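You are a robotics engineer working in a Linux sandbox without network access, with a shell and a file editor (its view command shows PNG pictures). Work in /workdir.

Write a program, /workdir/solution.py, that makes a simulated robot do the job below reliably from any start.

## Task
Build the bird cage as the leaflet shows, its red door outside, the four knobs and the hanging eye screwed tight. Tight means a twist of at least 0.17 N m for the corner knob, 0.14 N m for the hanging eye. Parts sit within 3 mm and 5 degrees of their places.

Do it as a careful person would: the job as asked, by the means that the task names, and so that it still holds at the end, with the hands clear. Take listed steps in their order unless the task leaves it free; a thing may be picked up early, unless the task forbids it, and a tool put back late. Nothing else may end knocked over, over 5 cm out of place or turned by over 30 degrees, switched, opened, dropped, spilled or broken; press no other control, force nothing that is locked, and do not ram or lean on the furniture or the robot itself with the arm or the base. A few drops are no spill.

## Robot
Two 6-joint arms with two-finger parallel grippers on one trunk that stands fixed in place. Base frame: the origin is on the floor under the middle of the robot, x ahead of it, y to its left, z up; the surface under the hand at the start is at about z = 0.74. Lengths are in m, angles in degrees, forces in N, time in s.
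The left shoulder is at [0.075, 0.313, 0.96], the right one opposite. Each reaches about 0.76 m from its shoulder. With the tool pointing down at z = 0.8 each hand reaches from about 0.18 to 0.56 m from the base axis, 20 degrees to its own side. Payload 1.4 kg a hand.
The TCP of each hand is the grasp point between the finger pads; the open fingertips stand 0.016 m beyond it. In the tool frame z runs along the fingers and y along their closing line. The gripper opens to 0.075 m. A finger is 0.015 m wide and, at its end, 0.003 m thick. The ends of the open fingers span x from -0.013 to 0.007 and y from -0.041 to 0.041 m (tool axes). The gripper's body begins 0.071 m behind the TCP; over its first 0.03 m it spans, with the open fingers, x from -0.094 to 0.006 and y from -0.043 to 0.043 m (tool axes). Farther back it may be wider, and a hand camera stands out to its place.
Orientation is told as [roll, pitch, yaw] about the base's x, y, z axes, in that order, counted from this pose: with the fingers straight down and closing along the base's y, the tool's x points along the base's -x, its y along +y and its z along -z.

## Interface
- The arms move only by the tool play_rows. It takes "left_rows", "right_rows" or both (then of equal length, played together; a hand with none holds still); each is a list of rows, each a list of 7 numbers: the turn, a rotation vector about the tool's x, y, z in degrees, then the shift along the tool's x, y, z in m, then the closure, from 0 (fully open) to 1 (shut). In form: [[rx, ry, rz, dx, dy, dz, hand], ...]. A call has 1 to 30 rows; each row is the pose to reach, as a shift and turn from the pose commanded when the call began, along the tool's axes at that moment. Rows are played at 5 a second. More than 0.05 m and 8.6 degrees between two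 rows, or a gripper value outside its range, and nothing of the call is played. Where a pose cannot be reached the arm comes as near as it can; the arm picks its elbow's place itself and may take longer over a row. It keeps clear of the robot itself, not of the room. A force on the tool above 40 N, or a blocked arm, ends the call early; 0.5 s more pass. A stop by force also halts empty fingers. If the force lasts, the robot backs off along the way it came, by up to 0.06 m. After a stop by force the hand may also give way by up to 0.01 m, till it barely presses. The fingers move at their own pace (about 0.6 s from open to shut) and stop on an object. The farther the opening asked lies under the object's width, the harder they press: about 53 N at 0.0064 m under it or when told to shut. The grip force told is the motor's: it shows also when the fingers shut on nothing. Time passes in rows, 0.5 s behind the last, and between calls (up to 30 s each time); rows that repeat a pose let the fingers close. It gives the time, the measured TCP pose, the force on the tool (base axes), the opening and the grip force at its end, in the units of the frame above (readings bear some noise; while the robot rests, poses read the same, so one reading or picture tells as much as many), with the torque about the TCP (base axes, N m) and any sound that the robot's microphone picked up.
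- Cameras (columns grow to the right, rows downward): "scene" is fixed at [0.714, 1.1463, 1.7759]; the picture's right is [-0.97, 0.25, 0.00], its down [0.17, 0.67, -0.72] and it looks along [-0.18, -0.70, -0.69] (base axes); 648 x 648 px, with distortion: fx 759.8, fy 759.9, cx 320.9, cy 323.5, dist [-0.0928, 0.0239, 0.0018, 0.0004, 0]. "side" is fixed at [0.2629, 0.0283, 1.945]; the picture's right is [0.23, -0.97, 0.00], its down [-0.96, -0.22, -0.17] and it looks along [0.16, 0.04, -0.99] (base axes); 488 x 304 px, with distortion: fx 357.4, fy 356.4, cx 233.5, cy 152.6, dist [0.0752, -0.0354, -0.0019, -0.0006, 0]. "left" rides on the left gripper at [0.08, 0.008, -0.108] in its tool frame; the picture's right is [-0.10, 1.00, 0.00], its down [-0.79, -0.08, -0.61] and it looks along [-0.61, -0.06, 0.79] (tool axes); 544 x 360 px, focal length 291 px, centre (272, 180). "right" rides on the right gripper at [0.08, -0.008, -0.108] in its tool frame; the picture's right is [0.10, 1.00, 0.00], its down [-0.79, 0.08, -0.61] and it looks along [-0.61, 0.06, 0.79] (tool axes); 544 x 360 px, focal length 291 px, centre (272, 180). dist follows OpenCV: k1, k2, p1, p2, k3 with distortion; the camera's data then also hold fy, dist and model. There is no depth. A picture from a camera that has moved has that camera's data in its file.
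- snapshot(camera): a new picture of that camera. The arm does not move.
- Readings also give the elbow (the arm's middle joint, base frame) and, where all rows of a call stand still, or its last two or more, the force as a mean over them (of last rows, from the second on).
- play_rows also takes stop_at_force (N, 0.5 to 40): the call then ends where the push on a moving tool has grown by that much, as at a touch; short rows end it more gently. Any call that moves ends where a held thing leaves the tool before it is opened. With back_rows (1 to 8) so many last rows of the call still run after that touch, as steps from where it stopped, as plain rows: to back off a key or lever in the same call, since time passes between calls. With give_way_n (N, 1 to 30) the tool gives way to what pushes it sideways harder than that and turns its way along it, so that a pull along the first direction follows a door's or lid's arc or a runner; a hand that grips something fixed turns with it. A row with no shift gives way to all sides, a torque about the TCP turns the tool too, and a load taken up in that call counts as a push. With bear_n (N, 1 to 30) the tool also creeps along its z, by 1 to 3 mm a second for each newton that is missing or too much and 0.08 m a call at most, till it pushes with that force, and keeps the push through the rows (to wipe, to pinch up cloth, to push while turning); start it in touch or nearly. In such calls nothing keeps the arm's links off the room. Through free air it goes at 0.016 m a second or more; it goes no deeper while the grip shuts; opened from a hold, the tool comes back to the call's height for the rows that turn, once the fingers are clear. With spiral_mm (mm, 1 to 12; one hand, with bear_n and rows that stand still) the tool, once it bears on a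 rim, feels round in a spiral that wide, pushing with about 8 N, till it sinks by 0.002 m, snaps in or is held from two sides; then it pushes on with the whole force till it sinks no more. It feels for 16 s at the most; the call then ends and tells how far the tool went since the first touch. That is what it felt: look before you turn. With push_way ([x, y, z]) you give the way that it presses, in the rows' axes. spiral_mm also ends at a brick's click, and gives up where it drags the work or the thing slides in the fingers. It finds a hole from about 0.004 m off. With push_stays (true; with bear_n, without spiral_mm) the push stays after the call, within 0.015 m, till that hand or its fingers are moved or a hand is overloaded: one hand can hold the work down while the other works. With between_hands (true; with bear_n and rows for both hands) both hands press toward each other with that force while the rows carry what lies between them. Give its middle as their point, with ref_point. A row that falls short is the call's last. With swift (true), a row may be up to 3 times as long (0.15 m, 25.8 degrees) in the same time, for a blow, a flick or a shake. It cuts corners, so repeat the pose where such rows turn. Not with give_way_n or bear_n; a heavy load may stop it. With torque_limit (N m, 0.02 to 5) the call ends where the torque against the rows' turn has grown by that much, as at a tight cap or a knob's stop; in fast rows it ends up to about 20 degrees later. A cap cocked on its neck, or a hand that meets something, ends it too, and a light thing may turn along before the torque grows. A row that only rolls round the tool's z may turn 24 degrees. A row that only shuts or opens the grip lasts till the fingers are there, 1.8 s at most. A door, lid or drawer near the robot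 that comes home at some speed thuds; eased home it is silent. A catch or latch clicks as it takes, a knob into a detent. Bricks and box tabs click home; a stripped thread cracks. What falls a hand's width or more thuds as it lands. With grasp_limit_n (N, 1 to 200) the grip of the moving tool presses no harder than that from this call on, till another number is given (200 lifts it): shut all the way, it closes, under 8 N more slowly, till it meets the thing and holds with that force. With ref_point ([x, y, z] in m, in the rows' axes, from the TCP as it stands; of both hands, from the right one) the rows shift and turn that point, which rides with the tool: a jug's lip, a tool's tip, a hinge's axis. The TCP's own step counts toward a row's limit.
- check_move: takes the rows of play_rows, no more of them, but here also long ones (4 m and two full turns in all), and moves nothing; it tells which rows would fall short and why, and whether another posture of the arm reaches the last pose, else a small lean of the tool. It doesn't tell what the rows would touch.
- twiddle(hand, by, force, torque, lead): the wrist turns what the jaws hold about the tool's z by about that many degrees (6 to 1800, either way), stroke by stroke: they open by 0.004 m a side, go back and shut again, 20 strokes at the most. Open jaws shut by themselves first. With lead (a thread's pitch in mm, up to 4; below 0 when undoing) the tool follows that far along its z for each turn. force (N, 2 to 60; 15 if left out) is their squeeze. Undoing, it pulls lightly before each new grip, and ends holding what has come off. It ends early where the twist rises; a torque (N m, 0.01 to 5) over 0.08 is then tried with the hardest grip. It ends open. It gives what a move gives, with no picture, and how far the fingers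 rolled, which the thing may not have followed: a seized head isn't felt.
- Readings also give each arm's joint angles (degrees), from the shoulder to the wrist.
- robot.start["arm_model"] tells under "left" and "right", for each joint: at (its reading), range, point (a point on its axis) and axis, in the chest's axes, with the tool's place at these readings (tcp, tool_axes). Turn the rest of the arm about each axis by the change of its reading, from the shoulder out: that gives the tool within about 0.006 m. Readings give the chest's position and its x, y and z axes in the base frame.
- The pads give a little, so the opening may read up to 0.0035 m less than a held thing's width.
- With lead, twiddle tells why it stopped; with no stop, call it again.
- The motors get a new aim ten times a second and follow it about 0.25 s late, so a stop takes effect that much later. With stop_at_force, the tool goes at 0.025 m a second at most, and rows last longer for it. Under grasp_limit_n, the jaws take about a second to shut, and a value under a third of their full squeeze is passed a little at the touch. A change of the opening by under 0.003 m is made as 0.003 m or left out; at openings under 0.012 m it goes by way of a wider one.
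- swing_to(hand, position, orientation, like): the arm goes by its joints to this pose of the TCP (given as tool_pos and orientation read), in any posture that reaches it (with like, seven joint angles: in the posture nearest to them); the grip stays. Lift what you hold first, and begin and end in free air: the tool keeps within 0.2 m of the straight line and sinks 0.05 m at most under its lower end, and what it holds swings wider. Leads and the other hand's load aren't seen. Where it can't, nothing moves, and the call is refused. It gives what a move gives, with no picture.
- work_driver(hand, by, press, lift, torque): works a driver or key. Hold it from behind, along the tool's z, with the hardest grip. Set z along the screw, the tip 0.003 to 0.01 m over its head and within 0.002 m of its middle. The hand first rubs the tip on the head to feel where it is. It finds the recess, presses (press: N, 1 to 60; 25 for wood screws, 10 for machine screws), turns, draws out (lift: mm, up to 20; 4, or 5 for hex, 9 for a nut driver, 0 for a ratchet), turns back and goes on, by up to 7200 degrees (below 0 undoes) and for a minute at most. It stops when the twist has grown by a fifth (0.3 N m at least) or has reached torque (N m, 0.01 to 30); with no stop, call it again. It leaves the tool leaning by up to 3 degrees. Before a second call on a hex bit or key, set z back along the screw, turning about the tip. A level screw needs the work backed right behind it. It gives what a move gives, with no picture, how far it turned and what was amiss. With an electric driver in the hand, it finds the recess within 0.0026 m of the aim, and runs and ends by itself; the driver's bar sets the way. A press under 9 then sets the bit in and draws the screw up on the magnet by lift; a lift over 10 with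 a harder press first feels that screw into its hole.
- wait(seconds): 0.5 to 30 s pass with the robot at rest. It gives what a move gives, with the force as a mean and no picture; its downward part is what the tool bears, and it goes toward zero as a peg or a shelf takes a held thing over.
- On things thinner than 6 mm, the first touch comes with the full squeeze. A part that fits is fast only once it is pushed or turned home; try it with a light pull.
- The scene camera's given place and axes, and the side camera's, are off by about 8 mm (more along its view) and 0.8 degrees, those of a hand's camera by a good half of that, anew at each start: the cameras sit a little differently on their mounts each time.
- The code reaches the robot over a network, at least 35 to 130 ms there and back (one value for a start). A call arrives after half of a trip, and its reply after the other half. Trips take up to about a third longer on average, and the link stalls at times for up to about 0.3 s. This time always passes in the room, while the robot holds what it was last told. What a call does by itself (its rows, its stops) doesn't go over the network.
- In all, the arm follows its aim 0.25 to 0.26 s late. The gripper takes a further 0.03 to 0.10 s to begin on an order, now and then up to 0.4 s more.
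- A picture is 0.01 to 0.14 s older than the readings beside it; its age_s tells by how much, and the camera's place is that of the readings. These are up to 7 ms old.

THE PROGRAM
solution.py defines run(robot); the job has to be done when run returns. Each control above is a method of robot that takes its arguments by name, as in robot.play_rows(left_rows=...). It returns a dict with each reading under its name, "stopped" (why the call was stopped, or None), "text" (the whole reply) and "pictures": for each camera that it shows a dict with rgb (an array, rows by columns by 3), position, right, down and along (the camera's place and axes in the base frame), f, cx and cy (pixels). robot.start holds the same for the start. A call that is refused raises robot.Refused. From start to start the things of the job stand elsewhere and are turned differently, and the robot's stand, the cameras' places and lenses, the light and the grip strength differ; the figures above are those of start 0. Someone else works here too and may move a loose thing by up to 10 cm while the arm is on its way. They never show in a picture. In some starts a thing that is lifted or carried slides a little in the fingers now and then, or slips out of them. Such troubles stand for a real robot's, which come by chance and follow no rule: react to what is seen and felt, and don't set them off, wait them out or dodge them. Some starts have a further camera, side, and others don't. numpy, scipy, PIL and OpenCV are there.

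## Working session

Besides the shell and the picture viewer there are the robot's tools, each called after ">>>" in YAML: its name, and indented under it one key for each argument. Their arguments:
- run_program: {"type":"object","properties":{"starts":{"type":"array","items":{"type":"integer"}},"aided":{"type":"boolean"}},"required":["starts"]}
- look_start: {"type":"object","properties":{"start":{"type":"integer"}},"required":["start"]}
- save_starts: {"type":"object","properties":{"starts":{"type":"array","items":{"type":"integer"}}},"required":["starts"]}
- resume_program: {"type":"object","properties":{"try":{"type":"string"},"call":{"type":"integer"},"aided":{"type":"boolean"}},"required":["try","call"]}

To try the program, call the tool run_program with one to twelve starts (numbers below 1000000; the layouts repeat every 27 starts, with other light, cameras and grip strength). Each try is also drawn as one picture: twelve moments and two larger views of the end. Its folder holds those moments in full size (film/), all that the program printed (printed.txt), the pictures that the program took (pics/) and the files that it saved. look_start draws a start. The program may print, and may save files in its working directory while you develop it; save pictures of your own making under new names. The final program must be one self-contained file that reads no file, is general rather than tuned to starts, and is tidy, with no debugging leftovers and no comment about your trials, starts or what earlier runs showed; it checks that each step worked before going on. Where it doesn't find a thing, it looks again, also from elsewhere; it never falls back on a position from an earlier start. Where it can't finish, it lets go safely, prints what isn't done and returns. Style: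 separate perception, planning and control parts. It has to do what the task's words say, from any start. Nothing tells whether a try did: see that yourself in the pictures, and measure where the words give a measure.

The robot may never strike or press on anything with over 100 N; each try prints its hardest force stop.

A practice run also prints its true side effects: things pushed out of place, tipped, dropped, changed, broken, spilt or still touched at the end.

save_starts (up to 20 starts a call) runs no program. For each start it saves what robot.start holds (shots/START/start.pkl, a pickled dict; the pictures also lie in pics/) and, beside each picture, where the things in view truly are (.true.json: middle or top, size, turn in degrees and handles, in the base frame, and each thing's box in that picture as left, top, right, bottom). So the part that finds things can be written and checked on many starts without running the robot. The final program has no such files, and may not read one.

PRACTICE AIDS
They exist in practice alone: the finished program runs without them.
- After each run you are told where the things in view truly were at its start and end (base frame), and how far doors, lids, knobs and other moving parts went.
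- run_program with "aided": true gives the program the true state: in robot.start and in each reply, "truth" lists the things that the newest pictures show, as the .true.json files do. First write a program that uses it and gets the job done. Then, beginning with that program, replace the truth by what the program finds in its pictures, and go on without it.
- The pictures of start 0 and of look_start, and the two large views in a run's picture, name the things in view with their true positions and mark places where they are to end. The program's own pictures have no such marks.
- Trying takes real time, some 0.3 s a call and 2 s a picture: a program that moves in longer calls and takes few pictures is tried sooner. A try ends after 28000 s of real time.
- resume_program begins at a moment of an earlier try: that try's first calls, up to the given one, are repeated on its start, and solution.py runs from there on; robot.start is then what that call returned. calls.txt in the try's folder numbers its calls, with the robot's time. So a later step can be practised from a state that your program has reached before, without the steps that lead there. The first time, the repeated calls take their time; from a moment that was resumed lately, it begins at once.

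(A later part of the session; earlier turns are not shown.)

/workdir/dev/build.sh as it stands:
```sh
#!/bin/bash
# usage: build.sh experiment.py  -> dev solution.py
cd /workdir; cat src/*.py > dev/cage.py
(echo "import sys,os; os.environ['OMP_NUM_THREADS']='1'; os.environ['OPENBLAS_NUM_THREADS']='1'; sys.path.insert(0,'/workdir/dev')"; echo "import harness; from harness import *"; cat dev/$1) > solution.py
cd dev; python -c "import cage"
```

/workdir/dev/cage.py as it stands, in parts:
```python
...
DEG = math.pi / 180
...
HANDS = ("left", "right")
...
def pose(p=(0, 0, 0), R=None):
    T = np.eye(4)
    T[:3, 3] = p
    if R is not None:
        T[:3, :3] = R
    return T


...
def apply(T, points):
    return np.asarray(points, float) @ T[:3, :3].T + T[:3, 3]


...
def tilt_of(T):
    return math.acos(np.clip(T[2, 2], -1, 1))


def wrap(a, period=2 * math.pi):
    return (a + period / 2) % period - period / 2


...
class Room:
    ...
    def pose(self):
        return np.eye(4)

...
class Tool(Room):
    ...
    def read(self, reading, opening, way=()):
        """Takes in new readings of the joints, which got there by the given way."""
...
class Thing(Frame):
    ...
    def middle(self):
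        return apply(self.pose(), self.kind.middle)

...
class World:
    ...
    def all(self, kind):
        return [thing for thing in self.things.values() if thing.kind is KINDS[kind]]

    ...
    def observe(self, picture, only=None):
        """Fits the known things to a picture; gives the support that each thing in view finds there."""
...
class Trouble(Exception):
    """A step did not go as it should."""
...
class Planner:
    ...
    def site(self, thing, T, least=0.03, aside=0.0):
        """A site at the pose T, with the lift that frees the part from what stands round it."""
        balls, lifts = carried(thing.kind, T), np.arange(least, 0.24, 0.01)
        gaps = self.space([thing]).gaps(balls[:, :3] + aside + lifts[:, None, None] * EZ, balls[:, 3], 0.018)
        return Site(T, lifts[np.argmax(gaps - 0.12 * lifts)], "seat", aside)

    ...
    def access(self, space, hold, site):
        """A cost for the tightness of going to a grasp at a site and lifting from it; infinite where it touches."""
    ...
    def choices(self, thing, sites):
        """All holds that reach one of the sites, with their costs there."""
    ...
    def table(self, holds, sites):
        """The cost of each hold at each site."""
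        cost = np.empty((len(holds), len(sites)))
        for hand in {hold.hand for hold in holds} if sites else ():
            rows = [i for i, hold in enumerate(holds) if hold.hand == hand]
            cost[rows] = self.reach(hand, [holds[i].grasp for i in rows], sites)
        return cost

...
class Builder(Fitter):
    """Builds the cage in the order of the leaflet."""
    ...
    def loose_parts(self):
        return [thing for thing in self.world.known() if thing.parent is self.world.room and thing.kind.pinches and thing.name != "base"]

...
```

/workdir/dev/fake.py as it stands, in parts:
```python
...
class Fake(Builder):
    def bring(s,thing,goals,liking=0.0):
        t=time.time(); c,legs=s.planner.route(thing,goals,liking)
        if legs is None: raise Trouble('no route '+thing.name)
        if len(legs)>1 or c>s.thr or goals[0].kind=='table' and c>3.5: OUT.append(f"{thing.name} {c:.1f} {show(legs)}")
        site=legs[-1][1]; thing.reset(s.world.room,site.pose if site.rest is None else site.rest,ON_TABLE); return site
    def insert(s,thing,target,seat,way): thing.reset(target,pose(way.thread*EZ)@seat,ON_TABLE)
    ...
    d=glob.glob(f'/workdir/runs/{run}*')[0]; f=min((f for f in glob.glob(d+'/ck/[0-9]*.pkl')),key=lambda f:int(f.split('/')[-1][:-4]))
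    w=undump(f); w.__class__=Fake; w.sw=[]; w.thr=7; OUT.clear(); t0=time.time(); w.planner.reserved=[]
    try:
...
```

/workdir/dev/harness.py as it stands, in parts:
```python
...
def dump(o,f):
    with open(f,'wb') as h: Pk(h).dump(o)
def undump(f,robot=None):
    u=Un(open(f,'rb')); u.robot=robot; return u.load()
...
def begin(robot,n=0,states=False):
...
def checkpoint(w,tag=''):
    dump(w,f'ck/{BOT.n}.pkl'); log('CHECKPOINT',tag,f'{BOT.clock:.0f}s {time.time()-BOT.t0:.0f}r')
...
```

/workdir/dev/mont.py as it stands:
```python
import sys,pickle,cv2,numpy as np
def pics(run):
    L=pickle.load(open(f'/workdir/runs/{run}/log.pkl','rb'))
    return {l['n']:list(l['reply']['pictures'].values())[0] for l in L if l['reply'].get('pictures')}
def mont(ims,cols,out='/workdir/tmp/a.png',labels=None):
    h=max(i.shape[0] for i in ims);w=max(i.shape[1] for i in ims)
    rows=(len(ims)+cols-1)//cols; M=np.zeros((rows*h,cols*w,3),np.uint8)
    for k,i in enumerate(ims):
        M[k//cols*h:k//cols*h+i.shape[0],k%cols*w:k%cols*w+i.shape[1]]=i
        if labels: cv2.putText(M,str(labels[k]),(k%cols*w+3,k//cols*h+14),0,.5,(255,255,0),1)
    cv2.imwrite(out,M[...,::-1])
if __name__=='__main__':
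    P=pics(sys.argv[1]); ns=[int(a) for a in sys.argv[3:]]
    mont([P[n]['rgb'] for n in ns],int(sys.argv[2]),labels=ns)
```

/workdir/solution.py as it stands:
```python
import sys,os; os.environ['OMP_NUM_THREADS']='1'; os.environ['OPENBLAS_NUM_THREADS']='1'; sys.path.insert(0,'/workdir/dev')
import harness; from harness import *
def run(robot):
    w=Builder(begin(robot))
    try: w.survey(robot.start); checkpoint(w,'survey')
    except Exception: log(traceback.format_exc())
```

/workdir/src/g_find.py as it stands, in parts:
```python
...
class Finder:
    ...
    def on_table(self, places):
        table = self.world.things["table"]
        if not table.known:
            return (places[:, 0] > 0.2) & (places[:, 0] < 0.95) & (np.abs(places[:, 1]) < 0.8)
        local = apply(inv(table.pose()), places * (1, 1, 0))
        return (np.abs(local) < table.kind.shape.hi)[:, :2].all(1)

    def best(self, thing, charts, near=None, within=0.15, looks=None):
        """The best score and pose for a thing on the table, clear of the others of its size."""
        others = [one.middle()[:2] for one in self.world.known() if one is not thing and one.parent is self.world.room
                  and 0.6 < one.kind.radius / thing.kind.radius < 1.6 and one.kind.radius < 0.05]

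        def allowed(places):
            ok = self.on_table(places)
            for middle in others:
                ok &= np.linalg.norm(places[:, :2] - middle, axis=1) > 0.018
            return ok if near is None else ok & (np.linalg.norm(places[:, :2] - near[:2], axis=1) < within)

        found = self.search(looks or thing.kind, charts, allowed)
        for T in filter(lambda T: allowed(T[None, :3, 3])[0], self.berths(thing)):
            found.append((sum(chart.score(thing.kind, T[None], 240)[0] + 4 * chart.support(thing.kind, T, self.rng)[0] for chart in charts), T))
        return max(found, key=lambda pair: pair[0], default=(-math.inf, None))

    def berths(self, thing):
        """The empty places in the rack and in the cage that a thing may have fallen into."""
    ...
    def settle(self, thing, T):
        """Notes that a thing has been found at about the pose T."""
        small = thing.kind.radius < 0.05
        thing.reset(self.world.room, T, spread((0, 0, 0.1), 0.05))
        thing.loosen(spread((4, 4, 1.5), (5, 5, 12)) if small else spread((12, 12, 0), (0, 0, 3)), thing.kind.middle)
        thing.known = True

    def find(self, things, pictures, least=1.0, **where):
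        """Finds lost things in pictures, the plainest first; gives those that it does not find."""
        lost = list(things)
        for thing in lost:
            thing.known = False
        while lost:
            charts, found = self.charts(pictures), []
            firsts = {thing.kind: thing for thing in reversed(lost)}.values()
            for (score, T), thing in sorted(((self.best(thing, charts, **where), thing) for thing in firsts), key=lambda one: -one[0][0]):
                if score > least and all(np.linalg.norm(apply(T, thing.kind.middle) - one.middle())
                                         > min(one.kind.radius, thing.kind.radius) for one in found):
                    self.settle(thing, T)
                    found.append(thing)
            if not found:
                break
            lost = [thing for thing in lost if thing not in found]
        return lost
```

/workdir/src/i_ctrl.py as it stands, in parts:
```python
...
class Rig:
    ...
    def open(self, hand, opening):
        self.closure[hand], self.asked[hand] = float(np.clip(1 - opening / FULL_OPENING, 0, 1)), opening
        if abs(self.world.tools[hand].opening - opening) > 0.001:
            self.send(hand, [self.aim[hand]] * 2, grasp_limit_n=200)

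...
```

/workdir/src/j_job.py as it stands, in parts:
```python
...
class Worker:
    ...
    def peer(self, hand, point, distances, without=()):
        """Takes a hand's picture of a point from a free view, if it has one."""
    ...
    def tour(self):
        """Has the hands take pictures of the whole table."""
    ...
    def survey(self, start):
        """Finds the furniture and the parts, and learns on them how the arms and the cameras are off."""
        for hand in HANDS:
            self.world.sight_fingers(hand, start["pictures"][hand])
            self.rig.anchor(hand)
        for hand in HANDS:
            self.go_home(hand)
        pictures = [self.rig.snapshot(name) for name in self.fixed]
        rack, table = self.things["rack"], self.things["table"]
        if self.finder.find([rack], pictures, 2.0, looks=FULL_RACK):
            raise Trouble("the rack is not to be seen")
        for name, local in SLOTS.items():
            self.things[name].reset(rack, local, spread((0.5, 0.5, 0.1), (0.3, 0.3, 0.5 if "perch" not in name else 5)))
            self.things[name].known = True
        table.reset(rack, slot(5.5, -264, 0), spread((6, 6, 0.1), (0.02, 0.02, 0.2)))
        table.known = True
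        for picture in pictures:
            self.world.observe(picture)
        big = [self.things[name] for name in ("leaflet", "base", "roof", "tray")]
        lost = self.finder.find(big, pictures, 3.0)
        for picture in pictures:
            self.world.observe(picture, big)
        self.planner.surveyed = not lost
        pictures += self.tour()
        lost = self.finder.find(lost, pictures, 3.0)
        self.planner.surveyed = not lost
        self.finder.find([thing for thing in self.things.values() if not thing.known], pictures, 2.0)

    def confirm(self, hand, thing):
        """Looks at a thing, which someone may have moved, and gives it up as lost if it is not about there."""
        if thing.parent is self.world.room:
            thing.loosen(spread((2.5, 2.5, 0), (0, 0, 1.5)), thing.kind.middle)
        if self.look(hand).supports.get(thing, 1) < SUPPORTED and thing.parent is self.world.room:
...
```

View /workdir/tmp/a.png

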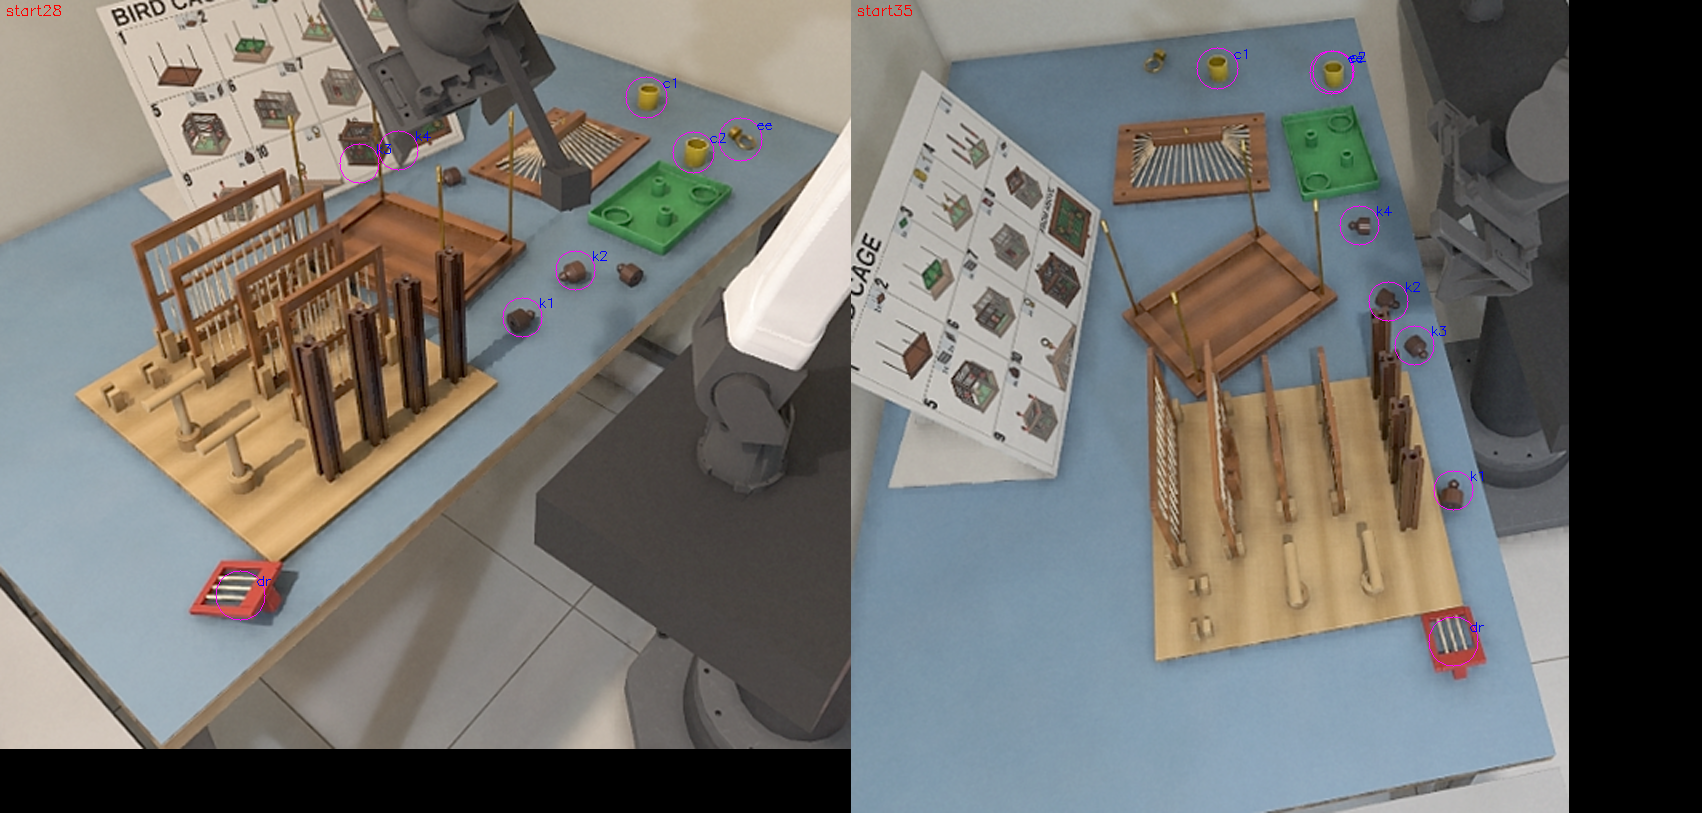

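```bash
cd /workdir/dev; python - <<'E'
import re
s=open('fake.py').read()
s=s.replace("""        if legs is None: raise Trouble('no route '+thing.name)""","""        if legs is None:
            w0=s.__class__; s.__class__=Builder; dump((s,thing,goals,liking),f'/tmp/nr_{s.tag}_{thing.name.replace(" ","")}.pkl'); s.__class__=w0
            raise Trouble('no route '+thing.name)""").replace("w.sw=[];","w.sw=[]; w.tag=d.split('start')[-1];")
open('fake.py','w').write(s)
E
(python fake.py 033_start30 033_start31 > /tmp/f1.txt 2>&1 &  python fake.py 033_start33 033_start34 > /tmp/f2.txt 2>&1; wait); ls /tmp/nr_*
cat > why.py <<'E'
from env import *
for f in sys.argv[1:]:
    w,thing,goals,liking=undump(f); P=w.planner
    space,start=P.space([thing]),P.site(thing,thing.pose())
    hs,c=P.choices(thing,[start]); a=np.array([P.access(space,h,start) for h in hs])
    ok=[h for h,v in zip(hs,a) if v<9]
    T=thing.pose(); print(f[8:],thing.middle()*1e3,'axis',T[:3,2],'lift',start.lift,'reach',len(hs),'free',len(ok))
    d=collections.Counter(f"{h.hand[0]}{(h.grasp.centre*1e3).round().astype(int).tolist()}ax{math.degrees(math.acos(-h.grasp.tool[2,2])):.0f}".replace(' ','') for h in ok); print('  in ',dict(d))
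    ls,c=P.choices(thing,goals); ex=[]
    for h,row in zip(ls,c):
        if P.rng.random()<300/len(ls) and any(P.access(space,h,goals[k])<9 for k in np.argsort(row)[:min(2,np.isfinite(row).sum())]): ex.append(h)
    d=collections.Counter(f"{h.hand[0]}{(h.grasp.centre*1e3).round().astype(int).tolist()}ax{math.degrees(math.acos(-h.grasp.tool[2,2])):.0f}".replace(' ','') for h in ex); print('  out',dict(d), len(thing.kind.grasps))
E
python why.py /tmp/nr_*
```

```text
/tmp/nr_30_knob3.pkl
/tmp/nr_30_knob4.pkl
/tmp/nr_31_door.pkl
/tmp/nr_31_knob3.pkl
/tmp/nr_33_eye.pkl
/tmp/nr_34_door.pkl
/tmp/nr_34_knob1.pkl
30_knob3.pkl [703.18  45.75 752.  ] axis [-0.97  0.23  0.  ] lift 0.03 reach 12 free 0
  in  {}
  out {'l[0,0,9]ax90': 18, 'l[0,0,9]ax75': 16, 'l[0,0,9]ax60': 30, 'l[0,0,9]ax45': 25, 'l[0,0,9]ax30': 27, 'l[0,0,9]ax0': 15, 'l[0,0,9]ax15': 15, 'r[0,0,9]ax90': 14, 'r[0,0,9]ax75': 15, 'r[0,0,9]ax45': 30, 'r[0,0,9]ax30': 37, 'r[0,0,9]ax60': 34, 'r[0,0,9]ax15': 28, 'r[0,0,9]ax0': 12} 3456
30_knob4.pkl [327.18 163.09 752.  ] axis [ 0.9  -0.44  0.  ] lift 0.03 reach 549 free 6
  in  {'l[0,0,9]ax120': 6}
  out {'l[0,0,9]ax90': 12, 'l[0,0,9]ax75': 11, 'l[0,0,9]ax60': 31, 'l[0,0,9]ax45': 36, 'l[0,0,9]ax30': 26, 'l[0,0,9]ax15': 24, 'l[0,0,9]ax0': 14, 'r[0,0,9]ax75': 20, 'r[0,0,9]ax60': 31, 'r[0,0,9]ax45': 22, 'r[0,0,9]ax30': 28, 'r[0,0,9]ax0': 13, 'r[0,0,9]ax90': 15, 'r[0,0,9]ax15': 30} 3456
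31_door.pkl [699.97 354.46 744.49] axis [ 0.7  -0.62  0.36] lift 0.03 reach 2 free 0
  in  {}
  out {'l[0,-14,59]ax45': 2, 'r[0,-14,59]ax0': 4, 'r[0,-14,59]ax15': 5, 'r[0,-14,59]ax30': 3, 'r[0,-14,59]ax45': 2} 1410
31_knob3.pkl [285.45 164.54 752.  ] axis [ 1.   -0.08  0.  ] lift 0.03 reach 501 free 8
  in  {'l[0,0,9]ax90': 2, 'r[0,0,9]ax90': 6}
  out {'l[0,0,9]ax75': 9, 'l[0,0,9]ax60': 15, 'l[0,0,9]ax30': 36, 'l[0,0,9]ax15': 34, 'l[0,0,9]ax45': 24, 'l[0,0,9]ax0': 14, 'r[0,0,9]ax90': 22, 'r[0,0,9]ax75': 16, 'r[0,0,9]ax60': 16, 'r[0,0,9]ax30': 26, 'r[0,0,9]ax45': 31} 3456
33_eye.pkl [ 520.99 -538.18  747.04] axis [ 0.94  0.27 -0.2 ] lift 0.03 reach 192 free 14
  in  {'r[0,0,5]ax120': 6, 'r[0,0,5]ax105': 8}
  out {'l[0,0,28]ax75': 2, 'l[0,0,28]ax60': 3, 'l[0,0,28]ax90': 1, 'l[0,0,28]ax45': 4, 'l[0,0,5]ax90': 23, 'l[0,0,5]ax30': 21, 'l[0,0,5]ax45': 24, 'l[0,0,5]ax60': 27, 'l[0,0,5]ax75': 9, 'r[0,0,28]ax30': 4, 'r[0,0,28]ax60': 3, 'r[0,0,28]ax45': 2, 'r[0,0,5]ax90': 6, 'r[0,0,5]ax30': 25, 'r[0,0,5]ax45': 34, 'r[0,0,5]ax60': 22, 'r[0,0,5]ax15': 23} 3218
34_door.pkl [680.27 375.46 744.49] axis [ 0.54 -0.76  0.36] lift 0.03 reach 0 free 0
  in  {}
  out {'l[0,-14,59]ax45': 2, 'r[0,-14,59]ax0': 5, 'r[0,-14,59]ax15': 3, 'r[0,-14,59]ax30': 3, 'r[0,-14,59]ax45': 4} 1410
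34_knob1.pkl [497.05 207.15 752.  ] axis [-0.98 -0.17  0.  ] lift 0.060000000000000005 reach 216 free 2
  in  {'l[0,0,9]ax75': 1, 'l[0,0,9]ax90': 1}
  out {'l[0,0,9]ax60': 33, 'l[0,0,9]ax45': 27, 'l[0,0,9]ax30': 21, 'l[0,0,9]ax15': 23, 'l[0,0,9]ax0': 13, 'l[0,0,9]ax75': 11, 'r[0,0,9]ax90': 11, 'r[0,0,9]ax75': 12, 'r[0,0,9]ax60': 25, 'r[0,0,9]ax30': 29, 'r[0,0,9]ax15': 29, 'r[0,0,9]ax0': 13, 'r[0,0,9]ax45': 15} 3456
```

```bash
cd /workdir; python - <<'E'
import re
def sub(f,a,b):
    s=open(f).read(); assert s.count(a)==1,(f,a,s.count(a)); open(f,'w').write(s.replace(a,b))
sub('src/g_find.py','''    def best(self, thing, charts, near=None, within=0.15, looks=None):''','''    def best(self, thing, charts, near=None, within=0.15, askew=math.pi, looks=None):''')
sub('src/g_find.py','''            ok = self.on_table(places)
''','''            ok = self.on_table(places) & (np.abs(wrap(places[:, 2])) <= askew)
''')
sub('src/g_find.py','''        for T in filter(lambda T: allowed(T[None, :3, 3])[0], self.berths(thing)):''','''        for T in filter(lambda T: allowed(T[None, :3, 3] * (1, 1, 0))[0], self.berths(thing)):''')
sub('src/g_find.py','''                    self.settle(thing, T)
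''','''                    self.settle(thing, T)
                    log("   score", thing.name, round(score, 1), (thing.middle() * 1000).round(), round(tilt_of(T) / DEG))
''')
sub('src/j_job.py','''        big = [self.things[name] for name in ("leaflet", "base", "roof", "tray")]
        lost = self.finder.find(big, pictures, 3.0)
        for picture in pictures:
            self.world.observe(picture, big)
        self.planner.surveyed = not lost
        pictures += self.tour()
        lost = self.finder.find(lost, pictures, 3.0)
        self.planner.surveyed = not lost
        self.finder.find([thing for thing in self.things.values() if not thing.known], pictures, 2.0)
''','''        big = [self.things[name] for name in ("leaflet", "base", "roof", "tray")]
        for _ in range(2):
            lost = [thing for thing in big if not thing.known]
            self.finder.find([thing for thing in lost if thing.kind.pinches], pictures, 3.0)
            self.finder.find([thing for thing in lost if not thing.kind.pinches], pictures, 3.0,
                             near=apply(table.pose(), (0.2, 0, 0)), askew=25 * DEG)
            for picture in pictures[:len(self.fixed)]:
                self.world.observe(picture, lost)
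            self.planner.surveyed = all(thing.known for thing in big)
            pictures += self.tour() if len(pictures) == len(self.fixed) else []
        for kinds in (("cup", "door"), ("knob",), ("eye",)):
            self.finder.find([thing for kind in kinds for thing in self.world.all(kind)], pictures, 2.0)
        return pictures
''')
E
cd dev; cat > x1.py <<'E'
def run(robot):
    w=Builder(begin(robot))
    try:
        pics=w.survey(robot.start); checkpoint(w,'survey'); close={}
        for t in w.loose_parts():
            if t.kind.radius<.06:
                near=t.middle(); close[t.name]=[]
                for hand in (HANDS if near[1]>0 else HANDS[::-1]):
                    p=w.peer(hand,near,(.15,.24),[t])
                    if p: close[t.name].append(p); break
        for p in pics+sum(close.values(),[]): p.smooth=None; p.sight=p.sight.astype('f2')
        dump((w,pics,close),'pics.pkl'); log('END')
    except Exception: log(traceback.format_exc())
E
./build.sh x1.py
```

```text
(no output)
```

>>> run_program:
  starts: [27,28,35,36,37,38,39,40,41,42,43,44]

```text
start 27: the program ran to its end; ended at 104 s after 37 calls; force stops 0; side effects: none; picture: runs/034_start27/film.png
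truly, at the start (base frame, m): cage base middle [0.56, 0.186, 0.838], turned 28.0 degrees; cage floor insert middle [0.395, -0.085, 0.753], turned -90.0 degrees; short cage panel middle [0.45, 0.43, 0.823], turned -90.0 degrees; short cage panel middle [0.51, 0.43, 0.823], turned -90.0 degrees; doorway cage panel middle [0.565, 0.43, 0.823], turned -90.0 degrees; long cage panel middle [0.63, 0.43, 0.823], turned -90.0 degrees; cage door middle [0.57, 0.566, 0.753], turned 143.0 degrees; corner post middle [0.38, 0.515, 0.828], turned -90.0 degrees; corner post middle [0.38, 0.458, 0.828], turned -90.0 degrees; corner post middle [0.38, 0.401, 0.828], turned -90.0 degrees; corner post middle [0.38, 0.344, 0.828], turned -90.0 degrees; perch middle [0.43, 0.578, 0.787], turned -90.0 degrees; seed cup middle [0.476, -0.306, 0.755], turned 52.0 degrees; perch middle [0.51, 0.578, 0.787], turned -90.0 degrees; seed cup middle [0.376, -0.309, 0.755], turned 93.0 degrees; cage roof middle [0.565, -0.113, 0.771], turned -87.0 degrees
truly, at the end (base frame, m): cage base middle [0.56, 0.186, 0.838], turned 28.0 degrees; cage floor insert middle [0.395, -0.085, 0.753], turned -90.0 degrees; short cage panel middle [0.45, 0.43, 0.823], turned -90.0 degrees; short cage panel middle [0.51, 0.43, 0.823], turned -90.0 degrees; doorway cage panel middle [0.565, 0.43, 0.823], turned -90.0 degrees; long cage panel middle [0.63, 0.43, 0.823], turned -90.0 degrees; cage door middle [0.57, 0.566, 0.753], turned 143.0 degrees; corner post middle [0.38, 0.515, 0.828], turned -90.0 degrees; corner post middle [0.38, 0.458, 0.828], turned -90.0 degrees; corner post middle [0.38, 0.401, 0.828], turned -90.0 degrees; corner post middle [0.38, 0.344, 0.828], turned -90.0 degrees; perch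 middle [0.43, 0.578, 0.787], turned -90.0 degrees; seed cup middle [0.476, -0.306, 0.755], turned 52.0 degrees; perch middle [0.51, 0.578, 0.787], turned -90.0 degrees; seed cup middle [0.376, -0.309, 0.755], turned 93.0 degrees; cage roof middle [0.565, -0.113, 0.771], turned -87.0 degrees

start 28: the program ran to its end; ended at 107 s after 32 calls; force stops 0; side effects: none; picture: runs/034_start28/film.png
truly, at the start (base frame, m): cage base middle [0.571, 0.163, 0.838], turned 8.0 degrees; cage floor insert middle [0.392, -0.126, 0.753], turned -89.0 degrees; short cage panel middle [0.45, 0.38, 0.823], turned -90.0 degrees; short cage panel middle [0.51, 0.38, 0.823], turned -90.0 degrees; doorway cage panel middle [0.565, 0.38, 0.823], turned -90.0 degrees; long cage panel middle [0.63, 0.38, 0.823], turned -90.0 degrees; cage door middle [0.338, 0.601, 0.745], turned -67.0 degrees; corner post middle [0.38, 0.465, 0.828], turned -90.0 degrees; corner post middle [0.38, 0.408, 0.828], turned -90.0 degrees; corner post middle [0.38, 0.351, 0.828], turned -90.0 degrees; corner post middle [0.38, 0.294, 0.828], turned -90.0 degrees; perch middle [0.43, 0.528, 0.787], turned -90.0 degrees; seed cup middle [0.424, -0.267, 0.755], turned 47.0 degrees; perch middle [0.51, 0.528, 0.787], turned -90.0 degrees; seed cup middle [0.572, -0.37, 0.755], turned -11.0 degrees; cage roof middle [0.579, -0.153, 0.771], turned -84.0 degrees
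truly, at the end (base frame, m): cage base middle [0.571, 0.163, 0.838], turned 8.0 degrees; cage floor insert middle [0.392, -0.126, 0.753], turned -89.0 degrees; short cage panel middle [0.45, 0.38, 0.823], turned -90.0 degrees; short cage panel middle [0.51, 0.38, 0.823], turned -90.0 degrees; doorway cage panel middle [0.565, 0.38, 0.823], turned -90.0 degrees; long cage panel middle [0.63, 0.38, 0.823], turned -90.0 degrees; cage door middle [0.338, 0.601, 0.745], turned -67.0 degrees; corner post middle [0.38, 0.465, 0.828], turned -90.0 degrees; corner post middle [0.38, 0.408, 0.828], turned -90.0 degrees; corner post middle [0.38, 0.351, 0.828], turned -90.0 degrees; corner post middle [0.38, 0.294, 0.828], turned -90.0 degrees; perch middle [0.43, 0.528, 0.787], turned -90.0 degrees; seed cup middle [0.424, -0.267, 0.755], turned 47.0 degrees; perch middle [0.51, 0.528, 0.787], turned -90.0 degrees; seed cup middle [0.572, -0.37, 0.755], turned -11.0 degrees; cage roof middle [0.56, -0.216, 0.771], turned -84.0 degrees

start 35: the program ran to its end; ended at 105 s after 32 calls; force stops 0; side effects: none; picture: runs/034_start35/film.png
truly, at the start (base frame, m): cage base middle [0.501, 0.132, 0.838], turned -147.0 degrees; cage floor insert middle [0.33, -0.139, 0.753], turned -86.0 degrees; short cage panel middle [0.4, 0.38, 0.823], turned -90.0 degrees; short cage panel middle [0.46, 0.38, 0.823], turned -90.0 degrees; doorway cage panel middle [0.515, 0.38, 0.823], turned -90.0 degrees; long cage panel middle [0.58, 0.38, 0.823], turned -90.0 degrees; cage door middle [0.31, 0.6, 0.745], turned -180.0 degrees; corner post middle [0.33, 0.465, 0.828], turned -90.0 degrees; corner post middle [0.33, 0.408, 0.828], turned -90.0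 degrees; corner post middle [0.33, 0.351, 0.828], turned -90.0 degrees; corner post middle [0.33, 0.294, 0.828], turned -90.0 degrees; perch middle [0.38, 0.528, 0.787], turned -90.0 degrees; seed cup middle [0.485, -0.362, 0.755], turned -1.0 degrees; perch middle [0.46, 0.528, 0.787], turned -90.0 degrees; seed cup middle [0.297, -0.313, 0.755], turned 91.0 degrees; cage roof middle [0.539, -0.169, 0.771], turned 177.0 degrees
truly, at the end (base frame, m): cage base middle [0.501, 0.132, 0.838], turned -147.0 degrees; cage floor insert middle [0.33, -0.139, 0.753], turned -86.0 degrees; short cage panel middle [0.4, 0.38, 0.823], turned -90.0 degrees; short cage panel middle [0.46, 0.38, 0.823], turned -90.0 degrees; doorway cage panel middle [0.515, 0.38, 0.823], turned -90.0 degrees; long cage panel middle [0.58, 0.38, 0.823], turned -90.0 degrees; cage door middle [0.31, 0.6, 0.745], turned -180.0 degrees; corner post middle [0.33, 0.465, 0.828], turned -90.0 degrees; corner post middle [0.33, 0.408, 0.828], turned -90.0 degrees; corner post middle [0.33, 0.351, 0.828], turned -90.0 degrees; corner post middle [0.33, 0.294, 0.828], turned -90.0 degrees; perch middle [0.38, 0.528, 0.787], turned -90.0 degrees; seed cup middle [0.485, -0.362, 0.755], turned -1.0 degrees; perch middle [0.46, 0.528, 0.787], turned -90.0 degrees; seed cup middle [0.297, -0.313, 0.755], turned 91.0 degrees; cage roof middle [0.539, -0.169, 0.771], turned 177.0 degrees

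start 36: the program ran to its end; ended at 122 s after 40 calls; force stops 0; side effects: none; picture: runs/034_start36/film.png
truly, at the start (base frame, m): cage base middle [0.539, 0.018, 0.838], turned -88.0 degrees; cage floor insert middle [0.421, -0.212, 0.753], turned -95.0 degrees; short cage panel middle [0.45, 0.28, 0.823], turned -90.0 degrees; short cage panel middle [0.51, 0.28, 0.823], turned -90.0 degrees; doorway cage panel middle [0.565, 0.28, 0.823], turned -90.0 degrees; long cage panel middle [0.63, 0.28, 0.823], turned -90.0 degrees; cage door middle [0.564, 0.442, 0.753], turned 41.0 degrees; corner post middle [0.38, 0.365, 0.828], turned -90.0 degrees; corner post middle [0.38, 0.308, 0.828], turned -90.0 degrees; corner post middle [0.38, 0.251, 0.828], turned -90.0 degrees; corner post middle [0.38, 0.194, 0.828], turned -90.0 degrees; perch middle [0.43, 0.428, 0.787], turned -90.0 degrees; seed cup middle [0.489, -0.498, 0.755], turned 96.0 degrees; perch middle [0.51, 0.428, 0.787], turned -90.0 degrees; seed cup middle [0.363, -0.34, 0.755], turned -101.0 degrees; cage roof middle [0.638, -0.218, 0.771], turned 1.0 degrees
truly, at the end (base frame, m): cage base middle [0.539, 0.018, 0.838], turned -88.0 degrees; cage floor insert middle [0.421, -0.212, 0.753], turned -95.0 degrees; short cage panel middle [0.45, 0.28, 0.823], turned -90.0 degrees; short cage panel middle [0.51, 0.28, 0.823], turned -90.0 degrees; doorway cage panel middle [0.565, 0.28, 0.823], turned -90.0 degrees; long cage panel middle [0.63, 0.28, 0.823], turned -90.0 degrees; cage door middle [0.564, 0.442, 0.753], turned 41.0 degrees; corner post middle [0.38, 0.365, 0.828], turned -90.0 degrees; corner post middle [0.38, 0.308, 0.828], turned -90.0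 degrees; corner post middle [0.38, 0.251, 0.828], turned -90.0 degrees; corner post middle [0.38, 0.194, 0.828], turned -90.0 degrees; perch middle [0.43, 0.428, 0.787], turned -90.0 degrees; seed cup middle [0.489, -0.498, 0.755], turned 96.0 degrees; perch middle [0.51, 0.428, 0.787], turned -90.0 degrees; seed cup middle [0.363, -0.34, 0.755], turned -101.0 degrees; cage roof middle [0.638, -0.218, 0.771], turned 1.0 degrees

start 37: the program ran to its end; ended at 100 s after 39 calls; force stops 0; side effects: none; picture: runs/034_start37/film.png
truly, at the start (base frame, m): cage base middle [0.657, -0.047, 0.838], turned 81.0 degrees; cage floor insert middle [0.521, -0.306, 0.753], turned -95.0 degrees; short cage panel middle [0.5, 0.23, 0.823], turned -90.0 degrees; short cage panel middle [0.56, 0.23, 0.823], turned -90.0 degrees; doorway cage panel middle [0.615, 0.23, 0.823], turned -90.0 degrees; long cage panel middle [0.68, 0.23, 0.823], turned -90.0 degrees; cage door middle [0.401, 0.381, 0.748], turned -116.0 degrees; corner post middle [0.43, 0.315, 0.828], turned -90.0 degrees; corner post middle [0.43, 0.258, 0.828], turned -90.0 degrees; corner post middle [0.43, 0.201, 0.828], turned -90.0 degrees; corner post middle [0.43, 0.144, 0.828], turned -90.0 degrees; perch middle [0.48, 0.378, 0.787], turned -90.0 degrees; seed cup middle [0.551, -0.455, 0.755], turned 103.0 degrees; perch middle [0.56, 0.378, 0.787], turned -90.0 degrees; seed cup middle [0.391, -0.497, 0.755], turned -59.0 degrees; cage roof middle [0.694, -0.359, 0.771], turned 92.0 degrees
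truly, at the end (base frame, m): cage base middle [0.657, -0.047, 0.838], turned 81.0 degrees; cage floor insert middle [0.521, -0.306, 0.753], turned -95.0 degrees; short cage panel middle [0.5, 0.23, 0.823], turned -90.0 degrees; short cage panel middle [0.56, 0.23, 0.823], turned -90.0 degrees; doorway cage panel middle [0.615, 0.23, 0.823], turned -90.0 degrees; long cage panel middle [0.68, 0.23, 0.823], turned -90.0 degrees; cage door middle [0.401, 0.381, 0.748], turned -116.0 degrees; corner post middle [0.43, 0.315, 0.828], turned -90.0 degrees; corner post middle [0.43, 0.258, 0.828], turned -90.0 degrees; corner post middle [0.43, 0.201, 0.828], turned -90.0 degrees; corner post middle [0.43, 0.144, 0.828], turned -90.0 degrees; perch middle [0.48, 0.378, 0.787], turned -90.0 degrees; seed cup middle [0.492, -0.466, 0.755], turned 103.0 degrees; perch middle [0.56, 0.378, 0.787], turned -90.0 degrees; seed cup middle [0.391, -0.497, 0.755], turned -59.0 degrees; cage roof middle [0.694, -0.359, 0.771], turned 92.0 degrees

start 38: the program ran to its end; ended at 135 s after 37 calls; force stops 0; side effects: none; picture: runs/034_start38/film.png
truly, at the start (base frame, m): cage base middle [0.56, 0.094, 0.838], turned -92.0 degrees; cage floor insert middle [0.428, -0.178, 0.753], turned -95.0 degrees; short cage panel middle [0.5, 0.38, 0.823], turned -90.0 degrees; short cage panel middle [0.56, 0.38, 0.823], turned -90.0 degrees; doorway cage panel middle [0.615, 0.38, 0.823], turned -90.0 degrees; long cage panel middle [0.68, 0.38, 0.823], turned -90.0 degrees; cage door middle [0.427, 0.61, 0.745], turned -150.0 degrees; corner post middle [0.43, 0.465, 0.828], turned -90.0 degrees; corner post middle [0.43, 0.408, 0.828], turned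 -90.0 degrees; corner post middle [0.43, 0.351, 0.828], turned -90.0 degrees; corner post middle [0.43, 0.294, 0.828], turned -90.0 degrees; perch middle [0.48, 0.528, 0.787], turned -90.0 degrees; seed cup middle [0.367, -0.366, 0.755], turned -41.0 degrees; perch middle [0.56, 0.528, 0.787], turned -90.0 degrees; seed cup middle [0.57, -0.387, 0.755], turned 84.0 degrees; cage roof middle [0.614, -0.178, 0.771], turned -90.0 degrees
truly, at the end (base frame, m): cage base middle [0.56, 0.094, 0.838], turned -92.0 degrees; cage floor insert middle [0.428, -0.178, 0.753], turned -95.0 degrees; short cage panel middle [0.5, 0.38, 0.823], turned -90.0 degrees; short cage panel middle [0.56, 0.38, 0.823], turned -90.0 degrees; doorway cage panel middle [0.615, 0.38, 0.823], turned -90.0 degrees; long cage panel middle [0.68, 0.38, 0.823], turned -90.0 degrees; cage door middle [0.427, 0.61, 0.745], turned -150.0 degrees; corner post middle [0.43, 0.465, 0.828], turned -90.0 degrees; corner post middle [0.43, 0.408, 0.828], turned -90.0 degrees; corner post middle [0.43, 0.351, 0.828], turned -90.0 degrees; corner post middle [0.43, 0.294, 0.828], turned -90.0 degrees; perch middle [0.48, 0.528, 0.787], turned -90.0 degrees; seed cup middle [0.367, -0.366, 0.755], turned -41.0 degrees; perch middle [0.56, 0.528, 0.787], turned -90.0 degrees; seed cup middle [0.57, -0.387, 0.755], turned 84.0 degrees; cage roof middle [0.614, -0.178, 0.771], turned -90.0 degrees

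start 39: the program ran to its end; ended at 101 s after 33 calls; force stops 0; side effects: none; picture: runs/034_start39/film.png
truly, at the start (base frame, m): cage base middle [0.512, 0.052, 0.838], turned 167.0 degrees; cage floor insert middle [0.317, -0.303, 0.753], turned -80.0 degrees; short cage panel middle [0.4, 0.33, 0.823], turned -90.0 degrees; short cage panel middle [0.46, 0.33, 0.823], turned -90.0 degrees; doorway cage panel middle [0.515, 0.33, 0.823], turned -90.0 degrees; long cage panel middle [0.58, 0.33, 0.823], turned -90.0 degrees; cage door middle [0.378, 0.211, 0.75], turned 161.0 degrees; corner post middle [0.33, 0.415, 0.828], turned -90.0 degrees; corner post middle [0.33, 0.358, 0.828], turned -90.0 degrees; corner post middle [0.33, 0.301, 0.828], turned -90.0 degrees; corner post middle [0.33, 0.244, 0.828], turned -90.0 degrees; perch middle [0.38, 0.478, 0.787], turned -90.0 degrees; seed cup middle [0.497, -0.413, 0.755], turned 175.0 degrees; perch middle [0.46, 0.478, 0.787], turned -90.0 degrees; seed cup middle [0.443, -0.418, 0.755], turned -24.0 degrees; cage roof middle [0.542, -0.224, 0.771], turned -76.0 degrees
truly, at the end (base frame, m): cage base middle [0.512, 0.052, 0.838], turned 167.0 degrees; cage floor insert middle [0.317, -0.303, 0.753], turned -80.0 degrees; short cage panel middle [0.4, 0.33, 0.823], turned -90.0 degrees; short cage panel middle [0.46, 0.33, 0.823], turned -90.0 degrees; doorway cage panel middle [0.515, 0.33, 0.823], turned -90.0 degrees; long cage panel middle [0.58, 0.33, 0.823], turned -90.0 degrees; cage door middle [0.378, 0.211, 0.75], turned 161.0 degrees; corner post middle [0.33, 0.415, 0.828], turned -90.0 degrees; corner post middle [0.33, 0.358, 0.828], turned -90.0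 degrees; corner post middle [0.33, 0.301, 0.828], turned -90.0 degrees; corner post middle [0.33, 0.244, 0.828], turned -90.0 degrees; perch middle [0.38, 0.478, 0.787], turned -90.0 degrees; seed cup middle [0.497, -0.413, 0.755], turned 175.0 degrees; perch middle [0.46, 0.478, 0.787], turned -90.0 degrees; seed cup middle [0.443, -0.418, 0.755], turned -24.0 degrees; cage roof middle [0.542, -0.224, 0.771], turned -76.0 degrees

start 40: the program ran to its end; ended at 113 s after 41 calls; force stops 0; side effects: none; picture: runs/034_start40/film.png
truly, at the start (base frame, m): cage base middle [0.576, 0.048, 0.838], turned -92.0 degrees; cage floor insert middle [0.443, -0.193, 0.753], turned -81.0 degrees; short cage panel middle [0.5, 0.33, 0.823], turned -90.0 degrees; short cage panel middle [0.56, 0.33, 0.823], turned -90.0 degrees; doorway cage panel middle [0.615, 0.33, 0.823], turned -90.0 degrees; long cage panel middle [0.68, 0.33, 0.823], turned -90.0 degrees; cage door middle [0.525, 0.193, 0.758], turned -163.0 degrees; corner post middle [0.43, 0.415, 0.828], turned -90.0 degrees; corner post middle [0.43, 0.358, 0.828], turned -90.0 degrees; corner post middle [0.43, 0.301, 0.828], turned -90.0 degrees; corner post middle [0.43, 0.244, 0.828], turned -90.0 degrees; perch middle [0.48, 0.478, 0.787], turned -90.0 degrees; seed cup middle [0.556, -0.438, 0.755], turned 147.0 degrees; perch middle [0.56, 0.478, 0.787], turned -90.0 degrees; seed cup middle [0.676, -0.463, 0.755], turned 117.0 degrees; cage roof middle [0.682, -0.205, 0.771], turned -177.0 degrees
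truly, at the end (base frame, m): cage base middle [0.576, 0.048, 0.838], turned -92.0 degrees; cage floor insert middle [0.443, -0.193, 0.753], turned -81.0 degrees; short cage panel middle [0.5, 0.33, 0.823], turned -90.0 degrees; short cage panel middle [0.56, 0.33, 0.823], turned -90.0 degrees; doorway cage panel middle [0.615, 0.33, 0.823], turned -90.0 degrees; long cage panel middle [0.68, 0.33, 0.823], turned -90.0 degrees; cage door middle [0.525, 0.193, 0.758], turned -163.0 degrees; corner post middle [0.43, 0.415, 0.828], turned -90.0 degrees; corner post middle [0.43, 0.358, 0.828], turned -90.0 degrees; corner post middle [0.43, 0.301, 0.828], turned -90.0 degrees; corner post middle [0.43, 0.244, 0.828], turned -90.0 degrees; perch middle [0.48, 0.478, 0.787], turned -90.0 degrees; seed cup middle [0.556, -0.438, 0.755], turned 147.0 degrees; perch middle [0.56, 0.478, 0.787], turned -90.0 degrees; seed cup middle [0.676, -0.463, 0.755], turned 117.0 degrees; cage roof middle [0.682, -0.205, 0.771], turned -177.0 degrees

start 41: the program ran to its end; ended at 113 s after 38 calls; force stops 0; side effects: none; picture: runs/034_start41/film.png
truly, at the start (base frame, m): cage base middle [0.481, 0.085, 0.838], turned -93.0 degrees; cage floor insert middle [0.313, -0.249, 0.753], turned 82.0 degrees; short cage panel middle [0.4, 0.33, 0.823], turned -90.0 degrees; short cage panel middle [0.46, 0.33, 0.823], turned -90.0 degrees; doorway cage panel middle [0.515, 0.33, 0.823], turned -90.0 degrees; long cage panel middle [0.58, 0.33, 0.823], turned -90.0 degrees; cage door middle [0.71, 0.305, 0.745], turned -162.0 degrees; corner post middle [0.33, 0.415, 0.828], turned -90.0 degrees; corner post middle [0.33, 0.358, 0.828], turned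 -90.0 degrees; corner post middle [0.33, 0.301, 0.828], turned -90.0 degrees; corner post middle [0.33, 0.244, 0.828], turned -90.0 degrees; perch middle [0.38, 0.478, 0.787], turned -90.0 degrees; seed cup middle [0.474, -0.427, 0.755], turned 35.0 degrees; perch middle [0.46, 0.478, 0.787], turned -90.0 degrees; seed cup middle [0.277, -0.427, 0.755], turned 137.0 degrees; cage roof middle [0.551, -0.21, 0.771], turned 121.0 degrees
truly, at the end (base frame, m): cage base middle [0.481, 0.085, 0.838], turned -93.0 degrees; cage floor insert middle [0.313, -0.249, 0.753], turned 82.0 degrees; short cage panel middle [0.4, 0.33, 0.823], turned -90.0 degrees; short cage panel middle [0.46, 0.33, 0.823], turned -90.0 degrees; doorway cage panel middle [0.515, 0.33, 0.823], turned -90.0 degrees; long cage panel middle [0.58, 0.33, 0.823], turned -90.0 degrees; cage door middle [0.71, 0.305, 0.745], turned -162.0 degrees; corner post middle [0.33, 0.415, 0.828], turned -90.0 degrees; corner post middle [0.33, 0.358, 0.828], turned -90.0 degrees; corner post middle [0.33, 0.301, 0.828], turned -90.0 degrees; corner post middle [0.33, 0.244, 0.828], turned -90.0 degrees; perch middle [0.38, 0.478, 0.787], turned -90.0 degrees; seed cup middle [0.474, -0.427, 0.755], turned 35.0 degrees; perch middle [0.46, 0.478, 0.787], turned -90.0 degrees; seed cup middle [0.277, -0.427, 0.755], turned 137.0 degrees; cage roof middle [0.551, -0.21, 0.771], turned 121.0 degrees

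start 42: the program ran to its end; ended at 115 s after 37 calls; force stops 0; side effects: none; picture: runs/034_start42/film.png
truly, at the start (base frame, m): cage base middle [0.523, 0.156, 0.838], turned 13.0 degrees; cage floor insert middle [0.378, -0.158, 0.753], turned 5.0 degrees; short cage panel middle [0.45, 0.43, 0.823], turned -90.0 degrees; short cage panel middle [0.51, 0.43, 0.823], turned -90.0 degrees; doorway cage panel middle [0.565, 0.43, 0.823], turned -90.0 degrees; long cage panel middle [0.63, 0.43, 0.823], turned -90.0 degrees; cage door middle [0.737, 0.459, 0.745], turned 150.0 degrees; corner post middle [0.38, 0.515, 0.828], turned -90.0 degrees; corner post middle [0.38, 0.458, 0.828], turned -90.0 degrees; corner post middle [0.38, 0.401, 0.828], turned -90.0 degrees; corner post middle [0.38, 0.344, 0.828], turned -90.0 degrees; perch middle [0.43, 0.578, 0.787], turned -90.0 degrees; seed cup middle [0.383, -0.278, 0.755], turned -125.0 degrees; perch middle [0.51, 0.578, 0.787], turned -90.0 degrees; seed cup middle [0.361, -0.025, 0.755], turned -81.0 degrees; cage roof middle [0.644, -0.182, 0.771], turned 21.0 degrees
truly, at the end (base frame, m): cage base middle [0.523, 0.156, 0.838], turned 13.0 degrees; cage floor insert middle [0.378, -0.158, 0.753], turned 5.0 degrees; short cage panel middle [0.45, 0.43, 0.823], turned -90.0 degrees; short cage panel middle [0.51, 0.43, 0.823], turned -90.0 degrees; doorway cage panel middle [0.565, 0.43, 0.823], turned -90.0 degrees; long cage panel middle [0.63, 0.43, 0.823], turned -90.0 degrees; cage door middle [0.737, 0.459, 0.745], turned 150.0 degrees; corner post middle [0.38, 0.515, 0.828], turned -90.0 degrees; corner post middle [0.38, 0.458, 0.828], turned -90.0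 degrees; corner post middle [0.38, 0.401, 0.828], turned -90.0 degrees; corner post middle [0.38, 0.344, 0.828], turned -90.0 degrees; perch middle [0.43, 0.578, 0.787], turned -90.0 degrees; seed cup middle [0.383, -0.278, 0.755], turned -125.0 degrees; perch middle [0.51, 0.578, 0.787], turned -90.0 degrees; seed cup middle [0.361, -0.025, 0.755], turned -81.0 degrees; cage roof middle [0.644, -0.182, 0.771], turned 21.0 degrees

start 43: the program ran to its end; ended at 126 s after 43 calls; force stops 0; side effects: none; picture: runs/034_start43/film.png
truly, at the start (base frame, m): cage base middle [0.649, -0.037, 0.838], turned 110.0 degrees; cage floor insert middle [0.433, -0.284, 0.753], turned -87.0 degrees; short cage panel middle [0.5, 0.23, 0.823], turned -90.0 degrees; short cage panel middle [0.56, 0.23, 0.823], turned -90.0 degrees; doorway cage panel middle [0.615, 0.23, 0.823], turned -90.0 degrees; long cage panel middle [0.68, 0.23, 0.823], turned -90.0 degrees; cage door middle [0.444, 0.404, 0.75], turned -11.0 degrees; corner post middle [0.43, 0.315, 0.828], turned -90.0 degrees; corner post middle [0.43, 0.258, 0.828], turned -90.0 degrees; corner post middle [0.43, 0.201, 0.828], turned -90.0 degrees; corner post middle [0.43, 0.144, 0.828], turned -90.0 degrees; perch middle [0.48, 0.378, 0.787], turned -90.0 degrees; seed cup middle [0.455, -0.435, 0.755], turned -22.0 degrees; perch middle [0.56, 0.378, 0.787], turned -90.0 degrees; seed cup middle [0.631, -0.553, 0.755], turned 34.0 degrees; cage roof middle [0.649, -0.331, 0.771], turned -76.0 degrees
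truly, at the end (base frame, m): cage base middle [0.649, -0.037, 0.838], turned 110.0 degrees; cage floor insert middle [0.433, -0.284, 0.753], turned -87.0 degrees; short cage panel middle [0.5, 0.23, 0.823], turned -90.0 degrees; short cage panel middle [0.56, 0.23, 0.823], turned -90.0 degrees; doorway cage panel middle [0.615, 0.23, 0.823], turned -90.0 degrees; long cage panel middle [0.68, 0.23, 0.823], turned -90.0 degrees; cage door middle [0.444, 0.404, 0.75], turned -11.0 degrees; corner post middle [0.43, 0.315, 0.828], turned -90.0 degrees; corner post middle [0.43, 0.258, 0.828], turned -90.0 degrees; corner post middle [0.43, 0.201, 0.828], turned -90.0 degrees; corner post middle [0.43, 0.144, 0.828], turned -90.0 degrees; perch middle [0.48, 0.378, 0.787], turned -90.0 degrees; seed cup middle [0.455, -0.435, 0.755], turned -22.0 degrees; perch middle [0.56, 0.378, 0.787], turned -90.0 degrees; seed cup middle [0.631, -0.553, 0.755], turned 34.0 degrees; cage roof middle [0.649, -0.331, 0.771], turned -76.0 degrees

start 44: the program ran to its end; ended at 118 s after 37 calls; force stops 0; side effects: none; picture: runs/034_start44/film.png
truly, at the start (base frame, m): cage base middle [0.506, 0.02, 0.838], turned -97.0 degrees; cage floor insert middle [0.403, -0.224, 0.753], turned -85.0 degrees; short cage panel middle [0.45, 0.28, 0.823], turned -90.0 degrees; short cage panel middle [0.51, 0.28, 0.823], turned -90.0 degrees; doorway cage panel middle [0.565, 0.28, 0.823], turned -90.0 degrees; long cage panel middle [0.63, 0.28, 0.823], turned -90.0 degrees; cage door middle [0.336, 0.381, 0.748], turned -98.0 degrees; corner post middle [0.38, 0.365, 0.828], turned -90.0 degrees; corner post middle [0.38, 0.308, 0.828], turned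 -90.0 degrees; corner post middle [0.38, 0.251, 0.828], turned -90.0 degrees; corner post middle [0.38, 0.194, 0.828], turned -90.0 degrees; perch middle [0.43, 0.428, 0.787], turned -90.0 degrees; seed cup middle [0.615, -0.497, 0.755], turned -2.0 degrees; perch middle [0.51, 0.428, 0.787], turned -90.0 degrees; seed cup middle [0.357, -0.477, 0.755], turned 154.0 degrees; cage roof middle [0.59, -0.281, 0.771], turned -98.0 degrees
truly, at the end (base frame, m): cage base middle [0.506, 0.02, 0.838], turned -97.0 degrees; cage floor insert middle [0.403, -0.224, 0.753], turned -85.0 degrees; short cage panel middle [0.45, 0.28, 0.823], turned -90.0 degrees; short cage panel middle [0.51, 0.28, 0.823], turned -90.0 degrees; doorway cage panel middle [0.565, 0.28, 0.823], turned -90.0 degrees; long cage panel middle [0.63, 0.28, 0.823], turned -90.0 degrees; cage door middle [0.336, 0.381, 0.748], turned -98.0 degrees; corner post middle [0.38, 0.365, 0.828], turned -90.0 degrees; corner post middle [0.38, 0.308, 0.828], turned -90.0 degrees; corner post middle [0.38, 0.251, 0.828], turned -90.0 degrees; corner post middle [0.38, 0.194, 0.828], turned -90.0 degrees; perch middle [0.43, 0.428, 0.787], turned -90.0 degrees; seed cup middle [0.615, -0.497, 0.755], turned -2.0 degrees; perch middle [0.51, 0.428, 0.787], turned -90.0 degrees; seed cup middle [0.357, -0.477, 0.755], turned 154.0 degrees; cage roof middle [0.59, -0.281, 0.771], turned -98.0 degrees
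```

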